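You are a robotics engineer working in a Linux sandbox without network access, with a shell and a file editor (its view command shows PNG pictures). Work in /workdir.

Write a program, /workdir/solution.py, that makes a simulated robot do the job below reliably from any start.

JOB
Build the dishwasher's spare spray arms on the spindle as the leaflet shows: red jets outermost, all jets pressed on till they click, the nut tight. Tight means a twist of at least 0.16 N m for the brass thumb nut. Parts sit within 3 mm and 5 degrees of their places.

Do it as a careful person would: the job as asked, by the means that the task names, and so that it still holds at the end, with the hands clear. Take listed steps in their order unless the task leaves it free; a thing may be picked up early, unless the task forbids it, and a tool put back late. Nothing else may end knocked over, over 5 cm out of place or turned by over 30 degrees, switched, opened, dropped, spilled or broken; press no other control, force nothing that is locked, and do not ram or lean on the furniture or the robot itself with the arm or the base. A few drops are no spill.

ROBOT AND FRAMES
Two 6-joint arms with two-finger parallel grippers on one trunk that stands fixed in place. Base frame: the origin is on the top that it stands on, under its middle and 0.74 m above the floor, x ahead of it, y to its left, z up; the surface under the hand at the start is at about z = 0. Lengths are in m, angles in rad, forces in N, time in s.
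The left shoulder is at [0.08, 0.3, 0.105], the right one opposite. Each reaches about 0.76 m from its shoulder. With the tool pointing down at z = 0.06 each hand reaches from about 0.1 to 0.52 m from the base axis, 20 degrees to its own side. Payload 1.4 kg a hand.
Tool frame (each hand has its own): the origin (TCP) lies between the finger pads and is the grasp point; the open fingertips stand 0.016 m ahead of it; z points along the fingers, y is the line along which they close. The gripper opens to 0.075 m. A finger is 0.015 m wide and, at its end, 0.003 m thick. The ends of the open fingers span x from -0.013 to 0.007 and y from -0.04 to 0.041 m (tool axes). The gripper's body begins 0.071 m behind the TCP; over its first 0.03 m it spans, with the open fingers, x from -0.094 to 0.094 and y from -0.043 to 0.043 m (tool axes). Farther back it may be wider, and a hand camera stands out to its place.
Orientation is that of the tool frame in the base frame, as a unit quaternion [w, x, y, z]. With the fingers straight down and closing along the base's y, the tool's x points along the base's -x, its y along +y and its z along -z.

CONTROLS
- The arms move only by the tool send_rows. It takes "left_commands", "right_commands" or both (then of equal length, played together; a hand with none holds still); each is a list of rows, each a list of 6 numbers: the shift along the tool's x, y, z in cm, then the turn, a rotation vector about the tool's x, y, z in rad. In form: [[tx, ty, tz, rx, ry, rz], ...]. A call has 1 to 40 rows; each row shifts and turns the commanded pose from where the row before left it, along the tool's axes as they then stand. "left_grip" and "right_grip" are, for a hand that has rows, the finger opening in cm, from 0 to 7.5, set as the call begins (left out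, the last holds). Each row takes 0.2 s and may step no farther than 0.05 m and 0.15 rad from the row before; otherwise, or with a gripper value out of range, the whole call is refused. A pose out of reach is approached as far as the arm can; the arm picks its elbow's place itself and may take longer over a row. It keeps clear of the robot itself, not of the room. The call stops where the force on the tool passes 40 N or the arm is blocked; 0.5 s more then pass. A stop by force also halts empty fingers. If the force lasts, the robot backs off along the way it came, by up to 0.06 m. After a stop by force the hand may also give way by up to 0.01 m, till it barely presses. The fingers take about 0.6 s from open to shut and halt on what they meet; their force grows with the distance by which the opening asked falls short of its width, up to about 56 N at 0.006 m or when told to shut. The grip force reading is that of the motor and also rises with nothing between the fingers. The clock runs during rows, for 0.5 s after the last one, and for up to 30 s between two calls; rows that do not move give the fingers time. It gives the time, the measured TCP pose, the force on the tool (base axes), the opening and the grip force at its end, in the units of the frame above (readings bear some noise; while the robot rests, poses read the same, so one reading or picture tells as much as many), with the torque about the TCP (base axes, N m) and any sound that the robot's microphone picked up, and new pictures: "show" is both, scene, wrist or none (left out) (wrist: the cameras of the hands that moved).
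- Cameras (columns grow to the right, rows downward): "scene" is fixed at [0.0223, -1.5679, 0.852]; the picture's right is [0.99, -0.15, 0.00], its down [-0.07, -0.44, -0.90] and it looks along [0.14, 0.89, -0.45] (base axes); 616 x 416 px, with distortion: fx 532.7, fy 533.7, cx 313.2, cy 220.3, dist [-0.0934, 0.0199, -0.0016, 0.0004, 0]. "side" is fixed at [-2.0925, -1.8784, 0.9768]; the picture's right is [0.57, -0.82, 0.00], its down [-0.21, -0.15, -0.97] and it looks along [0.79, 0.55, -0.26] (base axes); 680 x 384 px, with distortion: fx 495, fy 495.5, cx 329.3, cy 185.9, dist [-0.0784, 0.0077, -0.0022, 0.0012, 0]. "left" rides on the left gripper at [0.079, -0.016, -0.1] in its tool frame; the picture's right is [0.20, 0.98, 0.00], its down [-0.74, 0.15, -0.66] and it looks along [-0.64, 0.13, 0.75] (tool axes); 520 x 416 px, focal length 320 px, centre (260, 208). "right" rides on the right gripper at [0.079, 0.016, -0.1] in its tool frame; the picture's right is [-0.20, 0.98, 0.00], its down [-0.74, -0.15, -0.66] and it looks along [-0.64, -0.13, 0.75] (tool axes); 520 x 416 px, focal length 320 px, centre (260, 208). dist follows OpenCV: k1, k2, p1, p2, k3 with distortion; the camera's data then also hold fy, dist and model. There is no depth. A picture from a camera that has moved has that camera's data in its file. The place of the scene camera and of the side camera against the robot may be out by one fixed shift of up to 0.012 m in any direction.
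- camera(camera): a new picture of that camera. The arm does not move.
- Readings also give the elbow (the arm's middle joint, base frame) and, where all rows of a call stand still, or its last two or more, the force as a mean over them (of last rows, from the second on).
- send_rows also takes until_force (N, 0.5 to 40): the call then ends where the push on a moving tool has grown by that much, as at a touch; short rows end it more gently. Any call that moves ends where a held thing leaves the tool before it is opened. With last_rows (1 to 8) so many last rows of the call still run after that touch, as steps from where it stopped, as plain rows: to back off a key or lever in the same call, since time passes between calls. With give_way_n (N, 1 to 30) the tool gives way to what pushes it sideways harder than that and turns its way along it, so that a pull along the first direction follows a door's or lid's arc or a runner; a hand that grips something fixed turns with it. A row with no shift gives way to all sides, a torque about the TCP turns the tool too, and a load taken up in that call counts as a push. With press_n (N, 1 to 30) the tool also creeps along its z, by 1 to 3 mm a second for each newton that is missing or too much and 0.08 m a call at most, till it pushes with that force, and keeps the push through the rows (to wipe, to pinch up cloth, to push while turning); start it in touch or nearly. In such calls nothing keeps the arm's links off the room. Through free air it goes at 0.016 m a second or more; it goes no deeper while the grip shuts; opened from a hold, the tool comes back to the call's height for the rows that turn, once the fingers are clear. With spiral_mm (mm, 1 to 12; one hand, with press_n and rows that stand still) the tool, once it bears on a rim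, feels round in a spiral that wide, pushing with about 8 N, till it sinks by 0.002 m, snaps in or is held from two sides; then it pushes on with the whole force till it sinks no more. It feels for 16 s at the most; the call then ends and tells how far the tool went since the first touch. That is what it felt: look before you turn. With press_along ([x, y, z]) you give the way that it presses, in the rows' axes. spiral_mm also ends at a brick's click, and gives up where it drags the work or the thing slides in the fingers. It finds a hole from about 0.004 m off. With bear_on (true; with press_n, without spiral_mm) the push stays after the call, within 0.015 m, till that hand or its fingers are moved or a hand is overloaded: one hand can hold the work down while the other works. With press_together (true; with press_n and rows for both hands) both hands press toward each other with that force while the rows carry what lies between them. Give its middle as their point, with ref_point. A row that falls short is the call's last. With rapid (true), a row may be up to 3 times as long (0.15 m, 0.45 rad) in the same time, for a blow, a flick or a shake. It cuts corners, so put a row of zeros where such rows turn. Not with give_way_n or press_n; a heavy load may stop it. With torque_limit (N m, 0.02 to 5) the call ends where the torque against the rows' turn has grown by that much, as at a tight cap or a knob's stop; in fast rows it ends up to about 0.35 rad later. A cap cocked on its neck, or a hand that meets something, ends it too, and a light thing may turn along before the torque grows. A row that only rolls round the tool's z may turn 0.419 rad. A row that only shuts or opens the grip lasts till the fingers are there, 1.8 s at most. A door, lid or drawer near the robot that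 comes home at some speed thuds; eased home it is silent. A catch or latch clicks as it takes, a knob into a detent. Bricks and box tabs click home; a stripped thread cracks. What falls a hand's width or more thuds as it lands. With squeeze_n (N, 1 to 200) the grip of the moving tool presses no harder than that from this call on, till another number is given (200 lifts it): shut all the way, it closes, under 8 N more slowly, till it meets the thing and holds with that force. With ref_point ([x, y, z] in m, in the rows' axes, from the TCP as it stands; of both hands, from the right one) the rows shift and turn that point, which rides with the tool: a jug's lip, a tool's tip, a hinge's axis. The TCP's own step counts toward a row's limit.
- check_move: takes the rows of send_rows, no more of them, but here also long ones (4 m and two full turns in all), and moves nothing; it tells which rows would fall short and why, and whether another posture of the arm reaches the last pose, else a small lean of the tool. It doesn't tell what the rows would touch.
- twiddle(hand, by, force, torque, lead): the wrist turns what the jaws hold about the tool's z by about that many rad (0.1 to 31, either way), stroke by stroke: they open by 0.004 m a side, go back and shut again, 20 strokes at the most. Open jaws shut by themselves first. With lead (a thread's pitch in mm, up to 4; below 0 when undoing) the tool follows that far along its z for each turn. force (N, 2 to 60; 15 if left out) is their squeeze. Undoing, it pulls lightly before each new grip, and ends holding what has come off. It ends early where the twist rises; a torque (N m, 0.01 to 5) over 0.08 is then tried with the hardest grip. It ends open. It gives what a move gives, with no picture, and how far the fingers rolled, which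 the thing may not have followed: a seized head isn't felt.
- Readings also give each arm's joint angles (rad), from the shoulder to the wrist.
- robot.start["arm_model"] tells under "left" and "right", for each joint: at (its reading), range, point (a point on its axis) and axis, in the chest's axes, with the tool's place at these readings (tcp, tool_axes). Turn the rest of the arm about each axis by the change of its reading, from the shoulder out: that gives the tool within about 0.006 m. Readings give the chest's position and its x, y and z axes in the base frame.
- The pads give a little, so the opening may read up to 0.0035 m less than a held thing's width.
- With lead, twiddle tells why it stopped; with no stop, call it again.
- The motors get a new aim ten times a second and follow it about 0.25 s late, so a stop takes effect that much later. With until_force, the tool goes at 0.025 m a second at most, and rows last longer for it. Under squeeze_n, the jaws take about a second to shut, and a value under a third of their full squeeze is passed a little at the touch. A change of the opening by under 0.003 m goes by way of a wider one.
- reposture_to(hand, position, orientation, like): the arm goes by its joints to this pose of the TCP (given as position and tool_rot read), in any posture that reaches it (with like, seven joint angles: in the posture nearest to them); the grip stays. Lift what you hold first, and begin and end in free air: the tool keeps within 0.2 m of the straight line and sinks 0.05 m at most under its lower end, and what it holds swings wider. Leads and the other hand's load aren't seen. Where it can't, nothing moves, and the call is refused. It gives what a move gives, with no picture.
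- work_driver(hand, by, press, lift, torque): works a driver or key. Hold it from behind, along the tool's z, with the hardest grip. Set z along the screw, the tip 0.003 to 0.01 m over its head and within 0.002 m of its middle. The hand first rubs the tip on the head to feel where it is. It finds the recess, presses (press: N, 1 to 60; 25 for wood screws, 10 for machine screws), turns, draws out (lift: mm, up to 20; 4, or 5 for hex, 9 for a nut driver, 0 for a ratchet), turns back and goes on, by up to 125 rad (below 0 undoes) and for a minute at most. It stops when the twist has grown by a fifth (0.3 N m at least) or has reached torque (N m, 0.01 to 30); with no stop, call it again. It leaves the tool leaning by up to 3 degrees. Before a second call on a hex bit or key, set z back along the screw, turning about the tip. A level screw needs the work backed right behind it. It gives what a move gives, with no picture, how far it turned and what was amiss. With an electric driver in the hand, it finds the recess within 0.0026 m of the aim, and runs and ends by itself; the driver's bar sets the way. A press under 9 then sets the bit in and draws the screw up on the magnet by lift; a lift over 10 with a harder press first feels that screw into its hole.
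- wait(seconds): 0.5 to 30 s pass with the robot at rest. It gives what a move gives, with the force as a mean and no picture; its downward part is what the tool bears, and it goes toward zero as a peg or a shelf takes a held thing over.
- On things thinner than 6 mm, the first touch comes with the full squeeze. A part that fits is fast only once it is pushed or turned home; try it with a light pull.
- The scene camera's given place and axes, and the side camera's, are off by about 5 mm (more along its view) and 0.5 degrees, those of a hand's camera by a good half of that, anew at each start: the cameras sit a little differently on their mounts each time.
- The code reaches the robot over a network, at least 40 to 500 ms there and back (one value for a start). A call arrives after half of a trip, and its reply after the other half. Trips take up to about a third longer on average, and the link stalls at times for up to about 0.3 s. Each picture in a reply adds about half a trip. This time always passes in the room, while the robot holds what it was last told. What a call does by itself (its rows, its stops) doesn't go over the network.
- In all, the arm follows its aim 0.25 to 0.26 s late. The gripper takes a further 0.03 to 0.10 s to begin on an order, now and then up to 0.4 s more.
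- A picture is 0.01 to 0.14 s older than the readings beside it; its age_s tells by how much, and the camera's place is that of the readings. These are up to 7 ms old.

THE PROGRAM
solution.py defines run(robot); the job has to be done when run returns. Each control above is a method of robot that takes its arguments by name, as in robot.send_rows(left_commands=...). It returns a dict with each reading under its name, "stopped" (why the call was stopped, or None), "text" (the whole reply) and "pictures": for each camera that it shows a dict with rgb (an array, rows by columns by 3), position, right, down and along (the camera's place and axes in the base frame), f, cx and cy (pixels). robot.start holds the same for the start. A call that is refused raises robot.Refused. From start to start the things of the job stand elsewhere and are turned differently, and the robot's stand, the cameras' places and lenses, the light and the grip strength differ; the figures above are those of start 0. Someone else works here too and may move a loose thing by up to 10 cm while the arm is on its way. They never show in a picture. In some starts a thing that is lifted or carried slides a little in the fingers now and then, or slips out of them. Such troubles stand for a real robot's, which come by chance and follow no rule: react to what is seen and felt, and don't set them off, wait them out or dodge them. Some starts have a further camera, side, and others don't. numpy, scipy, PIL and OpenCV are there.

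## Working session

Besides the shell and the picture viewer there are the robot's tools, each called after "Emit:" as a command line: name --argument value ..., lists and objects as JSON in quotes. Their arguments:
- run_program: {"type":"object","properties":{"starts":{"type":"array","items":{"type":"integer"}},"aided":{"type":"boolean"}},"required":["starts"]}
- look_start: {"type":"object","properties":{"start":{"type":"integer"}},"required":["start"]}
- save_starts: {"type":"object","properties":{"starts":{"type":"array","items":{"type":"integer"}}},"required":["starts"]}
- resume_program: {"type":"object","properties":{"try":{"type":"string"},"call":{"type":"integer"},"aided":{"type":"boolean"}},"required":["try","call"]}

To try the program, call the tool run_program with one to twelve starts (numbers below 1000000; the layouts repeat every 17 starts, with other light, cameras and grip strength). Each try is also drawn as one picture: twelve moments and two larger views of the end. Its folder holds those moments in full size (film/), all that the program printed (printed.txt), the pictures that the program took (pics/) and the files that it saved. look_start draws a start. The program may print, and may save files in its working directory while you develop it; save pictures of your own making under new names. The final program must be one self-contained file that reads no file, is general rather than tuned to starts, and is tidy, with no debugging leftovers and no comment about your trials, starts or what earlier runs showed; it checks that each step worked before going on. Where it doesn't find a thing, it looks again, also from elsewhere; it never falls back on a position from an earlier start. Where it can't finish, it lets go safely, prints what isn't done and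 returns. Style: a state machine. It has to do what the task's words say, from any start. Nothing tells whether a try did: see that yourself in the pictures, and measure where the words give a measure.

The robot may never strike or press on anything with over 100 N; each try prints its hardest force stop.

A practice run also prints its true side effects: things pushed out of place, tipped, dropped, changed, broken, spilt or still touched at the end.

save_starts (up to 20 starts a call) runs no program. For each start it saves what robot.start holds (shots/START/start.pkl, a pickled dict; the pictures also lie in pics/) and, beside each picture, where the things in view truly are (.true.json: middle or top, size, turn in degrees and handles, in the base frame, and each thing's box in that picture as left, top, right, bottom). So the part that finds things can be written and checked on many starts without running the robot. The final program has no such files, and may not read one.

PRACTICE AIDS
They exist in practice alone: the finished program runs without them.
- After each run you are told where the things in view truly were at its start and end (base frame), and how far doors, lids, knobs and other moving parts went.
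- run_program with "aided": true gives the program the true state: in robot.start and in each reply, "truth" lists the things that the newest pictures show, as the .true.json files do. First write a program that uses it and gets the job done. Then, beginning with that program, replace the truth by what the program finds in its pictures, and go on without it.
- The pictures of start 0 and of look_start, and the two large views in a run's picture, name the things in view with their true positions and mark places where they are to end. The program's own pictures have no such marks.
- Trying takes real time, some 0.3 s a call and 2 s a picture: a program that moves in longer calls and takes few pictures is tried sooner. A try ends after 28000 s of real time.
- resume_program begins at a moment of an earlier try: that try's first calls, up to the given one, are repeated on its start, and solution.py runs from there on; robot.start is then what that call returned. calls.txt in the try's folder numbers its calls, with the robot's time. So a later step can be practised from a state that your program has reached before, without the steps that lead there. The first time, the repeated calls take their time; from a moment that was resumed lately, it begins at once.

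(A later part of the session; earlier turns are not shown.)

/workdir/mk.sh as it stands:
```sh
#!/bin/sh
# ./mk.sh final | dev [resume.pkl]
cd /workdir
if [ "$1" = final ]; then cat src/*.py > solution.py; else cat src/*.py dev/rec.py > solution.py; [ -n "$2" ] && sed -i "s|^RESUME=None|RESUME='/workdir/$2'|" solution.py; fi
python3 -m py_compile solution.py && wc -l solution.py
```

```bash
cd /workdir; cat src/g_job.py
```

```text
# ---------------------------------------------------------------------------- the job

# Joint postures that together show the bench in reach of a hand; the last is out of the other's way.
SURVEY = np.array([
    [0.0, -0.4, 2.0, 1.1, 1.2, -1.3], [0.8, 0.0, 1.7, 1.4, 1.9, -1.6], [0.7, -0.1, 1.8, 1.35, 1.6, 0.0],
    [0.7, -0.6, 2.1, 1.1, 1.9, 1.2], [0.9, 0.4, 1.0, 1.4, 1.9, 0.9], [0.4, 0.4, 1.2, 1.3, 1.4, 1.3],
    [0.4, 0.2, 1.4, 1.4, 1.3, 1.7], [0.7, 0.2, 1.4, 1.3, 1.2, 1.8], [0.6, -0.1, 1.6, 1.4, 1.3, 1.9],
    [0.3, -0.3, 1.9, 1.4, 1.2, 1.5], [-0.2, 0.0, 1.7, 1.3, 1.1, 1.4], [-0.5, 0.4, 1.1, 1.2, 1.2, 1.8],
    [-0.6, 0.2, 1.1, 1.4, 1.2, 1.9], [-0.7, 0.1, 1.4, 1.4, 1.2, 1.8], [-1.1, -0.3, 1.9, 1.4, 1.1, 1.7],
    [-1.0, -0.2, 1.7, 1.4, 1.2, 1.3], [-1.3, -0.4, 2.0, 1.4, 1.3, 1.8], [-1.4, -0.1, 1.8, 1.4, 1.3, 1.0],
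    [-0.9, -0.2, 1.8, 1.4, 1.57, 0.0]])
PARK = SURVEY[-1]
JOINT_STEP = 0.14
AWKWARD = 2.5            # a carry that costs more is better made by way of a free spot


class Stuck(Exception):
    """The job can't go on."""


class Job:
    """The state machine. Each state is a method that returns the next one."""

    def __init__(self, robot):
        self.robot = robot
        self.hands = [Hand(robot, side) for side in ("right", "left")]
        self.bench = Bench(self.hands)
        self.hand = self.hands[0]        # the one at work
        self.window = {}                 # for each hand, a picture masked by its open fingers only
        self.plan = None
        self.hold = None                 # of the part in the hand
        self.cleared = set()             # things that need no moving aside
        self.doubted = []                # places where a hand came and did not see its part
        self.wanted = None               # weights over the bench of where to search
        self.turning = None
        self.nut = None                  # where its foot is, on the thread
        self.lead = np.zeros(3)          # how far the hand is sent beyond it
        self.tight = False
        self.tries = Counter()

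    def run(self):
        state = self.survey
        while state is not None:
            try:
                state = state()
            except (Halted, self.robot.Refused) as reason:
                print("stopped:", reason)
                state = self.recover if state != self.give_up else None
            except Stuck as reason:
                print("can't go on:", reason)
                state = self.give_up if state != self.give_up else None
        undone = [kind.name for kind in PARTS if self.bench.missing(kind)] + ["tightening the nut"] * (not self.tight)
        print("not done: " + ", ".join(undone) if undone else "done")

    @property
    def step(self):
        return len(self.bench.stack) + len(self.bench.jets)

    def count(self, what, most):
        """Counts a try at something, within the present step of the leaflet."""
        key = what, self.step
        self.tries[key] += 1
        if self.tries[key] > most:
            raise Stuck(f"too many tries at {what}")
        return self.tries[key]

    # -- moving and looking

    def use(self, hand):
        """Makes this the hand at work, with the other one out of its way."""
        if hand is not self.hand:
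            self.park()
            self.hand = hand

    def park(self):
        if np.abs(self.hand.aim - PARK).max() > 0.01:
            self.travel(joints=PARK, opening=OPEN)

    def travel(self, pose=None, joints=None, opening=None):
        """Takes the hand up, across, and down to a pose (or to a posture in the open)."""
        hand, obstacles = self.hand, Obstacles(self.bench, self.hand)
        up = column(Body(hand, hand.opening, self.hold), obstacles, *hand.planned(hand.aim), hand.aim)
        body = Body(hand, hand.opening if opening is None else opening, self.hold)
        corners = route(body, obstacles, up[-1], joints if pose is None else column(body, obstacles, *pose)[-1])
        if corners is None:
            raise Halted("no clear way")
        if len(up) > 1:
            hand.glide(up[1:])
        hand.sag = hand.sag / 2
        legs = [polyline([a, b], JOINT_STEP) for a, b in zip(corners, corners[1:]) if a is not b]
        path = np.vstack([np.vstack([leg, leg[-1]]) for leg in legs])
        hand.follow(path, rest=1, opening=opening)
        if pose is not None:
            hand.settle(*pose, sideways=0.004, upright=0.003, tries=2, spacing=0.01)

    def held_corners(self):
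        position, axes = self.hand.now()
        return None if self.hold is None else position + self.hold.corners() @ axes.T

    def look(self):
        shot = self.hand.shot()
        self.bench.observe(shot, self.held_corners())
        return shot.locate()

    def look_at(self, points, weights):
        """Takes a picture from where it shows the most of these points."""
        view = plan_view(self.bench, self.window, points, weights, self.count("looking", 60))
        if view is None:
            raise Stuck("no place to look from")
        self.use(view[0])
        self.travel(joints=view[1], opening=OPEN)
        return self.look()

    def rise(self, opening):
        """Lets go, and goes straight up as far as is needed and possible."""
        hand = self.hand
        hand.grip(opening)
        self.hold = None
        hand.glide(column(Body(hand, opening), Obstacles(self.bench, hand), *hand.planned(hand.aim), hand.aim), 6)

    def measure_hold(self, shot, loose):
        """Corrects the hold by where a picture shows the part. Gives the shift, or None if it isn't seen."""
        hold, kind = self.hold, self.hold.kind
        position, axes = self.hand.pose(shot.prepare().joints)
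        upward = axes @ hold.axes[:, 2]
        top = position + axes @ hold.foot + kind.height * upward
        if kind.is_jet:
            pixel, contrast = find_dot(shot, top, kind.hole, 0.005)
            seen = contrast > 0.04
        else:
            fitted, quality = trace_part(shot, kind, top, 0.006, upward)
            pixel, seen = shot.project(fitted), quality > 0.45
        if not seen:
            return None
        shift = shot.shift_onto(pixel, top, loose)
        hold.foot = hold.foot + shift @ axes
        if kind.is_arm:
            yaw = hold.yaw(axes)
            found, score = bar_yaw(shot, kind, top + shift, yaw + np.radians(np.arange(-20, 20, 0.4)))
            if score > 0.4:
                hold.axes = hold.axes @ rotation((found - yaw) * UP)
        return shift

    def sight_goal(self, shot):
        """Where the held part's foot has to go, as this hand sees it from close by."""
        bench, goal = self.bench, self.plan.goal
        if goal.nipple:
            (arm, distance), top = goal.nipple, bench.nipple(*goal.nipple)
            pixel, swing = find_nipple(shot, arm, top), 15 * distance * level(bench.yaws[arm] + np.pi / 2)
            return top - NIPPLE * UP + (0 if pixel is None else shot.shift_onto(pixel, top, swing))
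        foot, last = bench.axis(self.hold.kind.seat), bench.spindle.sightings[-1]
        if last.joints is not shot.joints:
            return foot
        return foot + shot.shift_onto(last.bearing * shot.focal + shot.centre, bench.spindle.top + last.lift * UP)

    def holds(self, kind):
        return -0.004 < self.hand.opening - 2 * kind.radius < 0.002

    def held_foot(self):
        position, axes = self.hand.now()
        return position + axes @ self.hold.foot

    def over_goal(self, height, offset=0.0):
        """The tool's pose that has the held part's foot this far above its goal."""
        return self.hold.tool_pose(self.plan.goal.foot + height * UP + offset, self.plan.place_yaw)

    def feeler(self, what):
        """A small shift of the aim, another one each time that this has failed."""
        failures = self.tries[what, self.step]
        return 0.002 * (0, 1, -1)[failures % 3] * level(heading_of(self.hand.now()[1]))

    # -- states: finding out

    def survey(self):
        self.count("the survey", 3)
        for hand in self.hands:
            if np.abs(hand.aim - hand.chain.home).max() < 0.05:
                lifts = hand.now()[0] + np.array([[0, 0, 0.02], [0, 0, 0.04], [-0.01, 0, 0.06]])
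                hand.follow(hand.solve(lifts, tool_axes(0.0, np.array([0.05, 0.2, 0.35])), hand.joints)[0])
                hand.anchor()
        self.hands[1].follow(polyline([self.hands[1].aim, PARK], JOINT_STEP))
        shots = []
        for hand in self.hands:
            for posture in SURVEY:
                hand.follow(polyline([hand.aim, posture], JOINT_STEP), rest=2)
                shots.append(hand.shot())
            self.window[hand] = copy(shots[-1]).prepare()
            self.window[hand].clear = cv2.erode(self.window[hand].clear, np.ones((41, 41)), borderValue=0)
        return self.choose if self.bench.survey(shots) else self.survey

    def search(self):
        """Looks where a part is most likely to be, and wherever no picture has shown the bench yet."""
        points = self.bench.axis(0) + BENCH_GRID
        if self.wanted is None:
            self.wanted = self.bench.unseen + 0.02
            if self.doubted:
                self.wanted += 4 * np.exp(-(np.linalg.norm((points - self.doubted[-1])[:, :2], axis=1) / 0.1) ** 2)
            self.wanted *= (np.min([np.linalg.norm(points - h.chain.shoulder, axis=1) for h in self.hands], 0) < 0.66) & \
                (points[:, 0] > 0.03)
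        shot = self.look_at(points, self.wanted)
        self.wanted *= np.where(shot.shows(points), 0.15, 1)
        self.wanted *= np.where(replace(self.window[self.hand], place=shot.place, axes=shot.axes).shows(points), 0.6, 1)
        return self.choose

    def choose(self):
        """Decides what comes next."""
        bench = self.bench
        kind = next((kind for kind in PARTS if bench.missing(kind)), None)
        if kind is None:
            return self.inspect if self.tight else self.reach_nut
        if not bench.loose(kind):
            return self.search
        if kind is WIDE and any(len(bench.loose(k)) < bench.missing(k) for k in PARTS) and self.tries["stocktaking"] < 8:
            self.tries["stocktaking"] += 1
            return self.search
        self.wanted = None
        self.count("the " + kind.name, 40)
        if kind is WIDE and self.plan_clearing():
            return self.fetch
        tolerance = 0.035 if kind in (BUSH, NUT) else 0.15
        astray = [arm for arm in bench.yaws if abs(bench.astray(arm)) > tolerance and self.tries[arm, kind] < 4]
        later = bench.foreseen(kind) if astray else bench
        self.plan = plan_fitting(later, bench.loose(kind)[:bench.missing(kind)], goals_for(later, kind))
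        if self.plan.cost > AWKWARD:
            relay = plan_relay(bench, self.plan.thing, self.plan.goal.nipple)
            if relay is not None and relay.cost < self.plan.cost:
                self.plan = relay
                return self.fetch
        if self.plan.cost == np.inf:
            yaws = plan_unblocking(bench, [self.plan.thing])
            if yaws is None:
                raise Stuck(f"no hand can get at the {kind.name}")
            self.turning = max(((arm, yaws[arm] - bench.yaws[arm]) for arm in yaws), key=lambda turn: abs(turn[1]))
            return self.turn_arm
        if astray:
            self.tries[astray[0], kind] += 1
            self.turning = astray[0], bench.astray(astray[0])
            return self.turn_arm
        return self.fetch

    def plan_clearing(self):
        """Plans to move aside a part that the arms would hinder once they are on. False if there is none."""
        for kind in PARTS[PARTS.index(WIDE) + 1:]:
            later = self.bench.foreseen(kind)
            things = [thing for thing in self.bench.loose(kind)[:kind.count] if thing not in self.cleared]
            plans = carries(later, things, goals_for(later, kind)) if things else {}
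            for thing in things:
                cost = min(plan.cost for plan in plans.values() if plan.thing is thing)
                self.plan = plan_relay(self.bench, thing) if cost > AWKWARD else None
                if self.plan is not None and self.plan.cost < cost + 1:
                    return True
                self.cleared.add(thing)
        return False

    # -- states: carrying

    def fetch(self):
        """Goes above the part, and makes sure that it still lies there."""
        plan, thing = self.plan, self.plan.thing
        self.use(plan.hand)
        top, yaw = thing.top.copy(), thing.yaw
        self.travel(plan.hold.tool_pose(thing.foot + HOVER * UP, plan.pick_yaw), opening=plan.opening)
        shot = self.look()
        if not thing.seen_in(shot.joints) and all(np.linalg.norm(top - place) > 0.01 for place in self.doubted):
            print(f"the {thing.kind.name} isn't where it was")
            self.doubted.append(top)
            self.bench.strike_off(thing)
            return self.choose
        joints = self.hand.solve(*plan.hold.tool_pose(thing.foot, plan.pick_yaw))[0]
        clear = Obstacles(self.bench, self.hand, thing).clearance(*Body(self.hand, plan.opening).at(joints))
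        if np.linalg.norm(thing.top - top) > 0.005 or abs(wrap(thing.yaw - yaw, np.pi)) > 0.1 or clear < 0.001:
            return self.choose
        return self.grasp

    def grasp(self):
        hand, plan, thing = self.hand, self.plan, self.plan.thing
        position, axes = plan.hold.tool_pose(thing.foot, plan.pick_yaw)
        hand.settle(position + (thing.kind.height - thing.kind.grip + 0.002) * UP, axes, 0.002, 0.003, tries=2)
        if hand.settle(position, axes, 0.0012)[2] < 0.004:
            hand.grip(0)
        self.bench.strike_off(thing)
        if not self.holds(thing.kind):
            print(f"the fingers didn't get the {thing.kind.name}")
            self.doubted.append(thing.top)
            self.rise(plan.opening)
            self.look()
            return self.choose
        position, axes = hand.now()
        self.hold = replace(plan.hold, foot=(thing.foot - position) @ axes * [1, 0, 1],
                            axes=axes.T @ rotation(plan.pick_yaw * UP))
        self.measure_hold(hand.shot(), 0.8 * UP)
        return self.carry

    def carry(self):
        """Brings the part above its goal, and looks at both."""
        self.count("carrying", 30)
        plan, kind = self.plan, self.hold.kind
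        if plan.goal.nipple:
            plan.goal.foot = self.bench.nipple(*plan.goal.nipple) - NIPPLE * UP
        cost, plan.place_yaw = place_options(self.bench, self.hand, [self.hold], plan.goal)[0]
        if cost == np.inf:
            return self.find_spot
        planned = plan.goal.foot
        self.travel(self.over_goal(plan.goal.hover))
        shot = self.look()
        if not self.holds(kind):
            return self.recover
        shift = self.measure_hold(shot, 2 * UP)
        if plan.goal.aside:
            return self.put_down
        if shift is None:
            print(f"the {kind.name} has shifted in the fingers")
            return self.find_spot
        plan.goal.foot = self.sight_goal(shot)
        if np.linalg.norm(plan.goal.foot - planned) > 0.01:
            return self.carry
        return self.press if kind.is_jet else self.start_nut if kind is NUT else self.thread

    def find_spot(self):
        """The part can't be fitted as it is held, so it is to be put down."""
        for spot in free_spots(self.bench, self.hold.kind):
            if place_options(self.bench, self.hand, [self.hold], spot)[0][0] < np.inf:
                self.plan.goal = spot
                return self.carry
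        raise Stuck("no free spot on the mat")

    def put_down(self):
        kind, foot = self.hold.kind, self.plan.goal.foot
        self.hand.settle(*self.over_goal(0.0), 0.003, 0.0012, tries=2, spacing=0.004)
        self.rise(2 * kind.radius + ROOMY)
        self.look()
        if all(np.linalg.norm(thing.foot - foot) > 0.02 for thing in self.bench.loose(kind)):
            self.doubted.append(foot)
        return self.choose

    # -- states: fitting

    def thread(self):
        """Lowers a part over the spindle's tip and shoulder to its seat."""
        hand, kind, bench = self.hand, self.hold.kind, self.bench
        feeler = self.feeler("threading")
        hand.settle(*self.over_goal(SPINDLE_TIP + 0.004 - kind.seat, feeler), 0.001, 0.003)
        for z in (0.102, 0.092, kind.seat + 0.003):
            for offset in [feeler, *(0.0015 * level(np.arange(4) * np.pi / 2))]:
                sag = hand.sag
                if hand.settle(*self.over_goal(z - kind.seat, offset), 0.002, 0.003, tries=2)[2] < 0.004:
                    break
                hand.sag = sag
            else:
                print(f"the {kind.name} doesn't slide down")
                return self.back_off("threading")
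        if not self.holds(kind):
            return self.recover
        bench.stack.append(kind)
        if kind.is_arm:
            bench.yaws[kind] = self.plan.place_yaw
        self.rise(2 * kind.radius + ROOMY)
        return self.check_stack

    def back_off(self, what):
        """Lifts a part that didn't go on, for another try; each third time, it is put down and gripped anew."""
        self.hand.glide(self.hand.line(*self.over_goal(self.plan.goal.hover), 0.005))
        return self.carry if self.count(what, 11) % 3 else self.find_spot

    def check_stack(self):
        """Makes sure by a picture that the last part sits on the spindle."""
        bench, shot = self.bench, self.look()
        top = bench.axis(bench.stack[-1].seat + bench.stack[-1].height)
        for _ in range(3):
            if bench.spindle.seen_in(shot.joints):
                return self.choose
            shot = self.look_at(circle(top, 0.02, count=8)[0] + 0.01 * UP, np.ones(8))
        if not bench.spindle.seen_in(shot.joints):
            print(f"the {bench.stack[-1].name} isn't on the spindle")
            bench.yaws.pop(bench.stack.pop(), None)
            self.doubted.append(top)
        return self.choose

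    def press(self):
        """Presses a jet onto its nipple till it clicks."""
        hand, kind, feeler = self.hand, self.hold.kind, self.feeler("pressing")
        hand.heard.clear()
        hand.settle(*self.over_goal(NIPPLE + 0.003, feeler), 0.001, 0.002)
        for depth in np.arange(0.002, 0.025, 0.004):
            if not hand.hears("snap"):
                hand.glide(hand.line(*self.over_goal(-depth, feeler), 0.002), calming=3)
        if not hand.hears("snap"):
            print(f"the {kind.name} didn't click")
            return self.back_off("pressing")
        self.bench.jets[self.plan.goal.nipple] = kind
        hand.glide(hand.line(*hand.now(), 0.005))
        self.rise(2 * kind.radius + ROOMY)
        self.look()
        return self.choose

    def turn_arm(self):
        """Turns an arm on the spindle, with a finger on each side of its bar."""
        bench, (arm, angle) = self.bench, self.turning
        self.count("turning the arms", 20)
        for angle in np.clip(angle, -0.8, 0.8) * np.array([1, 0.5, 0.25]):
            if (found := plan_turn(bench, arm, angle)) is not None:
                break
        else:
            print(f"no hand can turn the {arm.name} just now")
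            return self.choose
        (hand, hold), target, foot = found, bench.yaws[arm] + angle, bench.axis(arm.seat)
        self.use(hand)
        planned, width = bench.yaws[arm], 2 * arm.half_width
        self.travel(hold.tool_pose(foot + 0.03 * UP, planned), opening=width + ROOMY)
        self.look()
        if abs(bench.yaws[arm] - planned) > 0.06:
            return self.choose
        hand.settle(*hold.tool_pose(foot, bench.yaws[arm]), 0.002, 0.002, tries=2)
        arc = np.linspace(bench.yaws[arm], target, int(abs(angle) / 0.04) + 3)
        hand.glide(hand.solve(*hold.tool_pose(foot, np.r_[[arc[0]] * 3, arc]), hand.aim)[0], opening=width + 0.002)
        hand.settle(*hold.tool_pose(foot, target), 0.001, 0.003, tries=2)
        bench.yaws[arm] = target
        self.rise(width + ROOMY)
        self.look()
        return self.choose

    def nut_arc(self, hold, foot, turn):
        """Joint waypoints that take the hand round the nut, to this far clockwise from a stroke's beginning."""
        done = wrap(self.plan.place_yaw - hold.yaw(self.hand.planned(self.hand.aim)[1]))
        turns = np.linspace(done, turn, int(abs(turn - done) / 0.12) + 2)[1:]
        return self.hand.solve(*hold.tool_pose(foot, self.plan.place_yaw - turns))[0]

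    def start_nut(self):
        """Presses the nut lightly on the spindle's tip, and turns it till the thread takes it."""
        hand, feeler, on_tip = self.hand, self.feeler("starting the nut"), SPINDLE_TIP - NUT.seat
        hand.settle(*self.over_goal(on_tip + 0.004, feeler), 0.0008, 0.002)
        hand.glide(hand.line(*self.over_goal(on_tip - 0.008, feeler), 0.002), calming=3)
        foot = self.plan.goal.foot + feeler
        hand.follow(self.nut_arc(self.hold, foot + (on_tip - 0.013) * UP, YAWS[STROKE]), rest=1)
        if (self.held_foot() - foot)[2] > NUT_CATCHES + 0.003 - NUT.seat:
            print("the thread didn't take the nut")
            hand.follow(self.nut_arc(self.hold, foot + (on_tip - 0.004) * UP, -0.1))
            return self.back_off("starting the nut")
        self.nut = (self.held_foot() + self.plan.goal.foot) / 2
        self.nut[2] = foot[2] + NUT_CATCHES - NUT.seat
        self.bench.stack.append(NUT)
        self.hold = None
        hand.glide(hand.line(*hand.now(), 0.005))
        return self.screw

    def reach_nut(self):
        """Brings the open fingers round the nut on its thread again."""
        plan = self.plan
        self.use(plan.hand)
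        self.travel(plan.hold.tool_pose(self.nut + 0.02 * UP, plan.place_yaw), opening=2 * NUT.radius + ROOMY)
        self.hand.settle(*plan.hold.tool_pose(self.nut, plan.place_yaw))
        return self.screw

    def regrip_nut(self):
        """Opens, goes back to a stroke's beginning, and learns how far the hand trails on that way."""
        hand, hold = self.hand, self.plan.hold
        hand.follow(np.vstack([[hand.aim] * 3, self.nut_arc(hold, self.nut + self.lead, 0.0)]), rest=1,
                    opening=2 * NUT.radius + ROOMY)
        position, axes = hand.now()
        miss = position + axes @ hold.foot - self.nut
        self.lead = np.clip(self.lead - 0.4 * miss, -0.005, 0.005)
        return miss

    def screw(self):
        """Runs the nut down by one stroke, with a grip that slips when it bears."""
        hand = self.hand
        self.count("screwing the nut down", 45)
        self.nut[2] = max(self.plan.goal.foot[2], self.nut[2] - NUT_PITCH * YAWS[STROKE] / (2 * np.pi))
        self.regrip_nut()
        stroke = self.nut_arc(self.plan.hold, self.nut, YAWS[STROKE])
        hand.follow(np.vstack([[hand.aim] * 5, stroke]), rest=1, opening=0, squeeze_n=35)
        if not self.holds(NUT):
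            raise Halted("the fingers lost the nut")
        return self.tighten if hand.twist > 0.24 else self.screw

    def tighten(self):
        """Turns the nut on with the full grip, a little at a time, till the twist is well over what is asked."""
        self.regrip_nut()
        self.hand.grip(0)
        for turn in np.arange(0.055, 1.1, 0.055):
            self.hand.follow(self.nut_arc(self.plan.hold, self.nut, turn), rest=2)
            if self.hand.twist > 0.45:
                self.tight = True
                self.rise(2 * NUT.radius + ROOMY)
                return self.check_stack
        return self.screw

    # -- states: ending

    def inspect(self):
        """A last look at how the arms stand."""
        bench = self.bench
        for arm in bench.yaws:
            for _ in range(3):
                if arm not in bench.arms_seen:
                    self.look_at(np.array([bench.nipple(arm, d) + 0.012 * UP for d in arm.nipples]), np.ones(len(arm.nipples)))
            if abs(bench.astray(arm)) > 0.05 and self.tries[arm, None] < 4:
                self.tries[arm, None] += 1
                self.turning = arm, bench.astray(arm)
                return self.turn_arm
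        self.park()
        return None

    def recover(self):
        """After a stop or a slip: finds out what the hand holds, and goes on from there."""
        self.count("recovering", 10)
        if self.bench.spindle is None:
            return self.survey
        self.hand.sag = np.zeros(6)
        if self.hold is not None and self.holds(self.hold.kind):
            return self.carry
        if self.hold is not None:
            print(f"the {self.hold.kind.name} has slipped from the fingers")
            self.doubted.append(self.held_foot())
        self.rise(min(OPEN, max(self.hand.opening + SNUG, 0.03)))
        self.look()
        return self.choose

    def give_up(self):
        """Puts down what the hand holds, and takes it clear."""
        self.tries.clear()
        if self.hold is not None:
            self.find_spot()
            self.carry()
            self.put_down()
        if self.bench.spindle is not None:
            self.rise(min(OPEN, self.hand.opening + SNUG))
            self.park()
        return None


def run(robot):
    Job(robot).run()
```

```bash
cd /workdir; cat dev/rec.py dev/runs.py dev/pic.py dev/ev_plan.py
```

```text
# ======================= DEV ONLY =======================
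import pickle as _pk, time as _tm, functools as _ft, traceback as _tb
np.set_printoptions(precision=1,suppress=True,linewidth=200)
_NM={RING:'slide ring',WIDE:'wide wash arm',BUSH:'spacer bush',THIN:'thin rinse arm',NUT:'brass thumb nut',BLUE:'wash jet',RED:'drive jet',YELLOW:'rinse jet'}
_LOG=open('log.txt','w')
def _log(*a): _LOG.write(' '.join(map(str,a))+'\n'); _LOG.flush()
class Recorder:
    def __init__(s,r): s._r=r; s.start=r.start; s.Refused=r.Refused; s.log=[('start',{},s.strip(r.start))]; s.n=0; s.last=r.start; s.truth=[]; s.clock=0
    def strip(s,d): return {k:({c:{a:b for a,b in p.items() if a!='rgb'} for c,p in v.items()} if k=='pictures' else v) for k,v in d.items() if k!='text' or d.get('stopped') or d.get('heard')}
    def __getattr__(s,name):
        def call(**kw):
            s.n+=1
            try: d=getattr(s._r,name)(**kw)
            except s.Refused as e: s.log.append((name,None,str(e))); raise
            s.log.append((name,{k:(len(v) if k.endswith('commands') else v) for k,v in kw.items()},s.strip(d))); s.last=d; s.clock=d.get('clock',s.clock)
            if d.get('pictures'): s.truth=d.get('truth',[])
            if d.get('heard') or d.get('stopped'): _log('      #%d'%s.n,'HEARD',d.get('heard'),'STOP',d.get('stopped'))
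            return d
        return call
    def dump(s): _pk.dump(s.log,open('calls.pkl','wb'))
def _near(rob,kind,centre):
    c=[t for t in rob.truth if t['name']==_NM[kind]]
    if not c: return ''
    t=min(c,key=lambda t:np.linalg.norm(t['centre']-centre)); return 'true-believed %s tilt %s yaw %s'%(1000*(np.array(t['centre'])-centre),t['tilt'],t['yaw'])
def _wrap(cls,name,after):
    f=getattr(cls,name)
    @_ft.wraps(f)
    def g(self,*a,**k):
        r=f(self,*a,**k); after(self,r,*a,**k); return r
    setattr(cls,name,g)
def _state(name):
    f=getattr(Job,name)
    @_ft.wraps(f)
    def g(self):
        _log('#%d t=%.0f cpu=%.0f'%(self.robot.n,self.robot.clock,_tm.process_time()),name.upper()); 
        if name=='choose' and self.hold is None:
            rb=self.robot; self.robot=None
            for h in self.hands: h.robot=None
            try: _pk.dump(_plain(self),open('job_%03d.pkl'%rb.n,'wb'))
            finally:
                self.robot=rb
                for h in self.hands: h.robot=rb
        r=f(self); p=self.plan
        if name=='choose' and r==self.fetch: _log('   plan',p.thing.kind.name,p.hand.side,'cost %.1f tilt %.2f open %.0f'%(p.cost,p.hold.tilt,p.opening*1e3),'at',p.thing.top*1e3,'yaw %.0f'%np.degrees(p.pick_yaw),'->',p.goal.foot*1e3,'aside'*p.goal.aside)
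        if name=='choose' and r==self.turn_arm: _log('   turn',self.turning[0].name,'%.1f'%np.degrees(self.turning[1]))
        if name=='fetch': _log('   ',_near(self.robot,p.thing.kind,p.thing.top-p.thing.kind.height/2*UP))
        return r
    setattr(Job,name,g)
import io as _io
_KINDS={k.name:k for k in PARTS+(SPINDLE,)}
class _P(_pk.Pickler):
    def persistent_id(s,o):
        if isinstance(o,Kind): return ('kind',o.name)
        if isinstance(o,type) and o.__name__ in globals() and globals()[o.__name__] is o and o.__module__==Job.__module__: return ('class',o.__name__)
    def reducer_override(s,o):
        if type(o).__module__==Job.__module__ and not isinstance(o,(type,Kind)) and hasattr(o,'__dict__') and not callable(o):
            import copyreg; return copyreg._reconstructor,(type(o),object,None),dict(o.__dict__)
        return NotImplemented
class _U(_pk.Unpickler):
    def persistent_load(s,p): return _KINDS[p[1]] if p[0]=='kind' else globals()[p[1]]
def _plain(job):
    j=copy(job); j.window={h:replace(w,rgb=None,tones=None,clear=np.packbits(w.clear>.5)) for h,w in job.window.items()}; b=_io.BytesIO(); _P(b).dump(j); return b.getvalue()
def _restore(path):
    j=_U(_io.BytesIO(_pk.load(open(path,'rb')))).load()
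    for w in j.window.values(): w.clear=np.unpackbits(w.clear).reshape(416,520).astype(np.float32)
    return j
for _n in [n for n in 'survey search choose fetch grasp carry find_spot put_down thread check_stack press turn_arm start_nut reach_nut tighten inspect recover give_up upend tumble nudge'.split() if hasattr(Job,n)]: _state(_n)
_wrap(Hand,'settle',lambda h,r,p,*a,**k:_log('      settle #%d z %.0f miss'%(h.robot.n,p[2]*1e3),r*1e3,'sag',(h.sag*1e3).round()))
def _mh(j,r,shot,loose):
    p,R=j.hand.pose(shot.joints); h=j.hold; _log('      held #%d'%j.robot.n,'shift',None if r is None else r@R*1e3,'foot',h.foot*1e3,'w %.1f'%(j.hand.opening*1e3),_near(j.robot,h.kind,p+R@(h.foot+h.kind.height/2*h.axes[:,2])))
_wrap(Job,'measure_hold',_mh)
def _lk(j,shot):
    b=j.bench; sp=[s for s in b.spindle.sightings if s.joints is shot.joints]
    _log('      look #%d'%j.robot.n,'spindle',[(1e3*(s.at_height(b.spindle.top[2]+s.lift)-b.spindle.top)[:2],round(s.quality,2)) for s in sp],'arms',[(a.name[:4],round(float(np.degrees(b.yaws[a])),1),[(t['yaw'],t['tilt']) for t in j.robot.truth if t['name']==a.name]) for a in b.arms_seen],'new',[(t.kind.name,t.top*1e3) for t in b.things if len(t.sightings)==1 and t.seen_in(shot.joints)])
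_wrap(Job,'look',_lk)
_wrap(Job,'regrip_nut',lambda j,r:_log('      regrip #%d z %.1f'%(j.robot.n,j.nut[2]*1e3),r*1e3,'twist before',j.robot.log[-2][2].get(j.hand.side+'_wrist_torque'),'w',j.robot.log[-2][2].get(j.hand.side+'_width')))
_LINKS={}; _GL=[]
_wrap(Hand,'shot',lambda h,r:_LINKS.__setitem__(h.robot.n,r.joints))
_g=Hand.glide
def _glide(h,path,calming=0,opening=None):
    before=h.joints; _g(h,path,calming,opening); _GL.append((h.robot.n,h.side,len(path),calming,before,h.aim,h.sag,h.joints,h.opening))
Hand.glide=_glide
def _sg(j,r,shot):
    g=j.plan.goal; o=''
    if g.nipple:
        a,d=g.nipple; T=[t for t in j.robot.truth if t['name']==a.name]; m=j.bench.nipple(a,d)-NIPPLE*UP
        if T: o='true-goal %s'%(1e3*(min((np.array(T[0]['centre'][:2]+[r[2]*0+a.seat+a.height-NIPPLE])+s*d*level(np.radians(T[0]['yaw'])) for s in(1,-1)),key=lambda p:np.linalg.norm(p-r))-r))
    else: m=j.bench.axis(j.hold.kind.seat)
    _log('      goal shift',(r-m)*1e3,o)
_wrap(Job,'sight_goal',_sg)
_print=print
def print(*a): _log('!!!',*a); _print(*a)
RESUME=None
def run(robot):
    robot=Recorder(robot)
    try:
        if RESUME:
            job=_restore(RESUME); job.robot=robot; robot.n=int(RESUME.split('_')[-1][:-4])
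            for h in job.hands: h.robot=robot
            job.survey=job.choose
        else: job=Job(robot)
        job.run(); _print('clock',robot.clock,'cpu %.0f'%_tm.process_time(),'calls',robot.n)
    except Exception: _log(_tb.format_exc()); raise
    finally: robot.dump(); _pk.dump(_LINKS,open('links.pkl','wb')); _pk.dump(_GL,open('glides.pkl','wb'))
"""helpers to read a dev run: shots with truth, saved jobs"""
import sys; sys.path.insert(0,'dev')
from data import *
import json,io,re
KN={'slide ring':S.RING,'wide wash arm':S.WIDE,'spacer bush':S.BUSH,'thin rinse arm':S.THIN,'brass thumb nut':S.NUT,'wash jet':S.BLUE,'drive jet':S.RED,'rinse jet':S.YELLOW}
_K={k.name:k for k in S.PARTS+(S.SPINDLE,)}
class U(pickle.Unpickler):
    def persistent_load(s,p): return _K[p[1]] if p[0]=='kind' else getattr(S,p[1])
def job_at(f,n=None):
    L=sorted(glob.glob(f+'/job_*.pkl')); p=L[-1] if n is None else max([x for x in L if int(x[-7:-4])<=n],default=L[0])
    j=U(io.BytesIO(pickle.load(open(p,'rb')))).load()
    for w in j.window.values(): w.clear=np.unpackbits(w.clear).reshape(416,520).astype(np.float32)
    return j
def states(f):
    return [(int(m[1]),m[2]) for m in (re.match(r'#(\d+) t=\d+ cpu=\d+ (\w+)',l) for l in open(f+'/log.txt')) if m]
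def pictures(f,hands):
    """yields call number, state, shot, truth, path"""
    log=pickle.load(open(f+'/calls.pkl','rb')); st=states(f); H={h.side:h for h in hands}
    P=sorted((p for p in glob.glob(f+'/pics/*.png') if '/000_' not in p),key=lambda p:int(os.path.basename(p).split('_')[0])); i=0
    links=pickle.load(open(f+'/links.pkl','rb')) if os.path.exists(f+'/links.pkl') else {}
    for n,(name,kw,d) in enumerate(log):
        if n==0 or not isinstance(d,dict): continue
        for side,pic in (d.get('pictures') or {}).items():
            p=P[i]; i+=1; assert side in p,(p,n)
            h=H[side]; ax=h.picture_axes(pic)@h.mount[1].T; seed=np.array(d[side+'_joint angles'])[h.chain.used] if side+'_joint angles' in d else h.joints
            q=h.chain.inverse(pic['position']-ax@h.mount[0],ax,seed)[0]; h.joints=q
            s=S.Shot(h,cv2.imread(p)[...,::-1].copy(),links.get(n,q+h.bending(q)),d.get(side+'_width',.075),pic['f'],np.array([259.5,207.5])).locate(); s.q=q
            yield n,([x for k,x in st if k<n] or [''])[-1],s,d.get('truth',[]),p
"""python3 dev/pic.py run cols scale call...  -> /tmp/m.png ; the pictures of these call numbers"""
import sys,glob,os,pickle,cv2,numpy as np
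def paths(f):
    log=pickle.load(open(f+'/calls.pkl','rb')); P=sorted((p for p in glob.glob(f+'/pics/*.png') if '/000_' not in p),key=lambda p:int(os.path.basename(p).split('_')[0])); N=[n for n,(a,b,d) in enumerate(log) if n and isinstance(d,dict) for _ in (d.get('pictures') or {})]
    return dict(zip(N,P))
if __name__=='__main__':
    f,cols,sc=sys.argv[1],int(sys.argv[2]),float(sys.argv[3]); P=paths(f); ims=[]
    crop=os.environ.get('CROP')
    for n in map(int,sys.argv[4:]):
        im=cv2.imread(P[n])
        if crop: x0,y0,x1,y1=map(int,crop.split(',')); im=im[y0:y1,x0:x1]
        im=cv2.resize(im,None,fx=sc,fy=sc,interpolation=cv2.INTER_CUBIC if sc>1 else cv2.INTER_AREA); cv2.putText(im,str(n),(3,14),0,.5,(0,255,255),1); ims.append(im)
    while len(ims)%cols: ims.append(0*ims[0])
    cv2.imwrite('/tmp/m.png',np.vstack([np.hstack(ims[i:i+cols]) for i in range(0,len(ims),cols)]))
import sys,time; sys.path.insert(0,'dev')
from refcal import *
KN={v:k for k,v in NAME.items()}
def job(n):
    log=pickle.load(open(folder(n)+'/calls.pkl','rb')); fake=Fake(log[0][2]); L,mat,E=pickle.load(open(f'dev/map{n}.pkl','rb'))
    J=S.Job(fake); B=J.bench
    for h in J.hands: h.error=E[h.side]
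    for k,p,yaw,_ in truth(n): B.things.append(S.Thing(KN[k],p,yaw,[S.Sighting(KN[k],None,None,None,1)]*3))
    B.spindle=B.things[-1]; B.mat=B.spindle.top[:2]+np.array([[-.175,-.345],[.134,.345]]); return J
def way(B,h,q,pose,balls):
    O=S.Obstacles(B,h); up=S.column(balls,O,*h.planned(q),q); dn=S.column(balls,O,*pose); w=S.route(balls,O,up[-1],dn[-1])
    if w is None: return dn[0],-99
    return dn[0],int(1000*O.clearance(*balls.at(S.polyline(w,.03)),True).min())
if __name__=='__main__':
  for n in map(int,sys.argv[1:]):
    J=job(n); B=J.bench; t0=time.time(); out=[]; Q={h:S.PARK for h in B.hands}
    while True:
        try: st=J.choose()
        except S.Stuck as e: out.append('STUCK '+str(e)); break
        if st in(J.inspect,J.reach_nut): break
        if st==J.turn_arm:
            a,g=J.turning; g=np.clip(g,-.8,.8); out.append('TURN %s %.0f %s'%(NAME[a],np.degrees(g),S.plan_turn(B,a,g) is not None)); B.yaws[a]+=g; continue
        p=J.plan; k=p.thing.kind; h=p.hand
        for o in B.hands:
            if o is not h: Q[o]=S.PARK
        q,w1=way(B,h,Q[h],p.hold.tool_pose(p.thing.foot+S.HOVER*S.UP,p.pick_yaw),S.Body(h,p.opening)); B.strike_off(p.thing)
        Q[h],w2=way(B,h,h.solve(*p.hold.tool_pose(p.thing.foot,p.pick_yaw))[0],p.hold.tool_pose(p.goal.foot+p.goal.hover*S.UP,p.place_yaw),S.Body(h,2*k.radius,p.hold))
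        out.append(f"{'ASIDE-'*p.goal.aside}{NAME[k][:2]}{h.side[0].upper()}{p.hold.tilt*100:.0f}:{p.cost:.1f}"+(f"({w1},{w2})" if min(w1,w2)<15 else '')+('!yaw%d'%np.degrees(S.wrap(p.place_yaw-p.goal.yaw,np.pi)) if k.is_arm and abs(S.wrap(p.place_yaw-p.goal.yaw,np.pi))>.01 else ''))
        if p.goal.aside: B.things.append(S.Thing(k,p.goal.foot+k.height*S.UP,p.place_yaw,p.thing.sightings)); continue
        if k.is_jet: B.jets[p.goal.nipple]=k
        else: B.stack.append(k)
        if k.is_arm: B.yaws[k]=p.place_yaw
    print(n,'%.0fs'%(time.time()-t0),' '.join(out),'| fix',[S.plan_turn(B,a,.1) is not None for a in B.yaws],flush=True)
```

```bash
cd /workdir; ./mk.sh dev
```

```text
2078 solution.py
```

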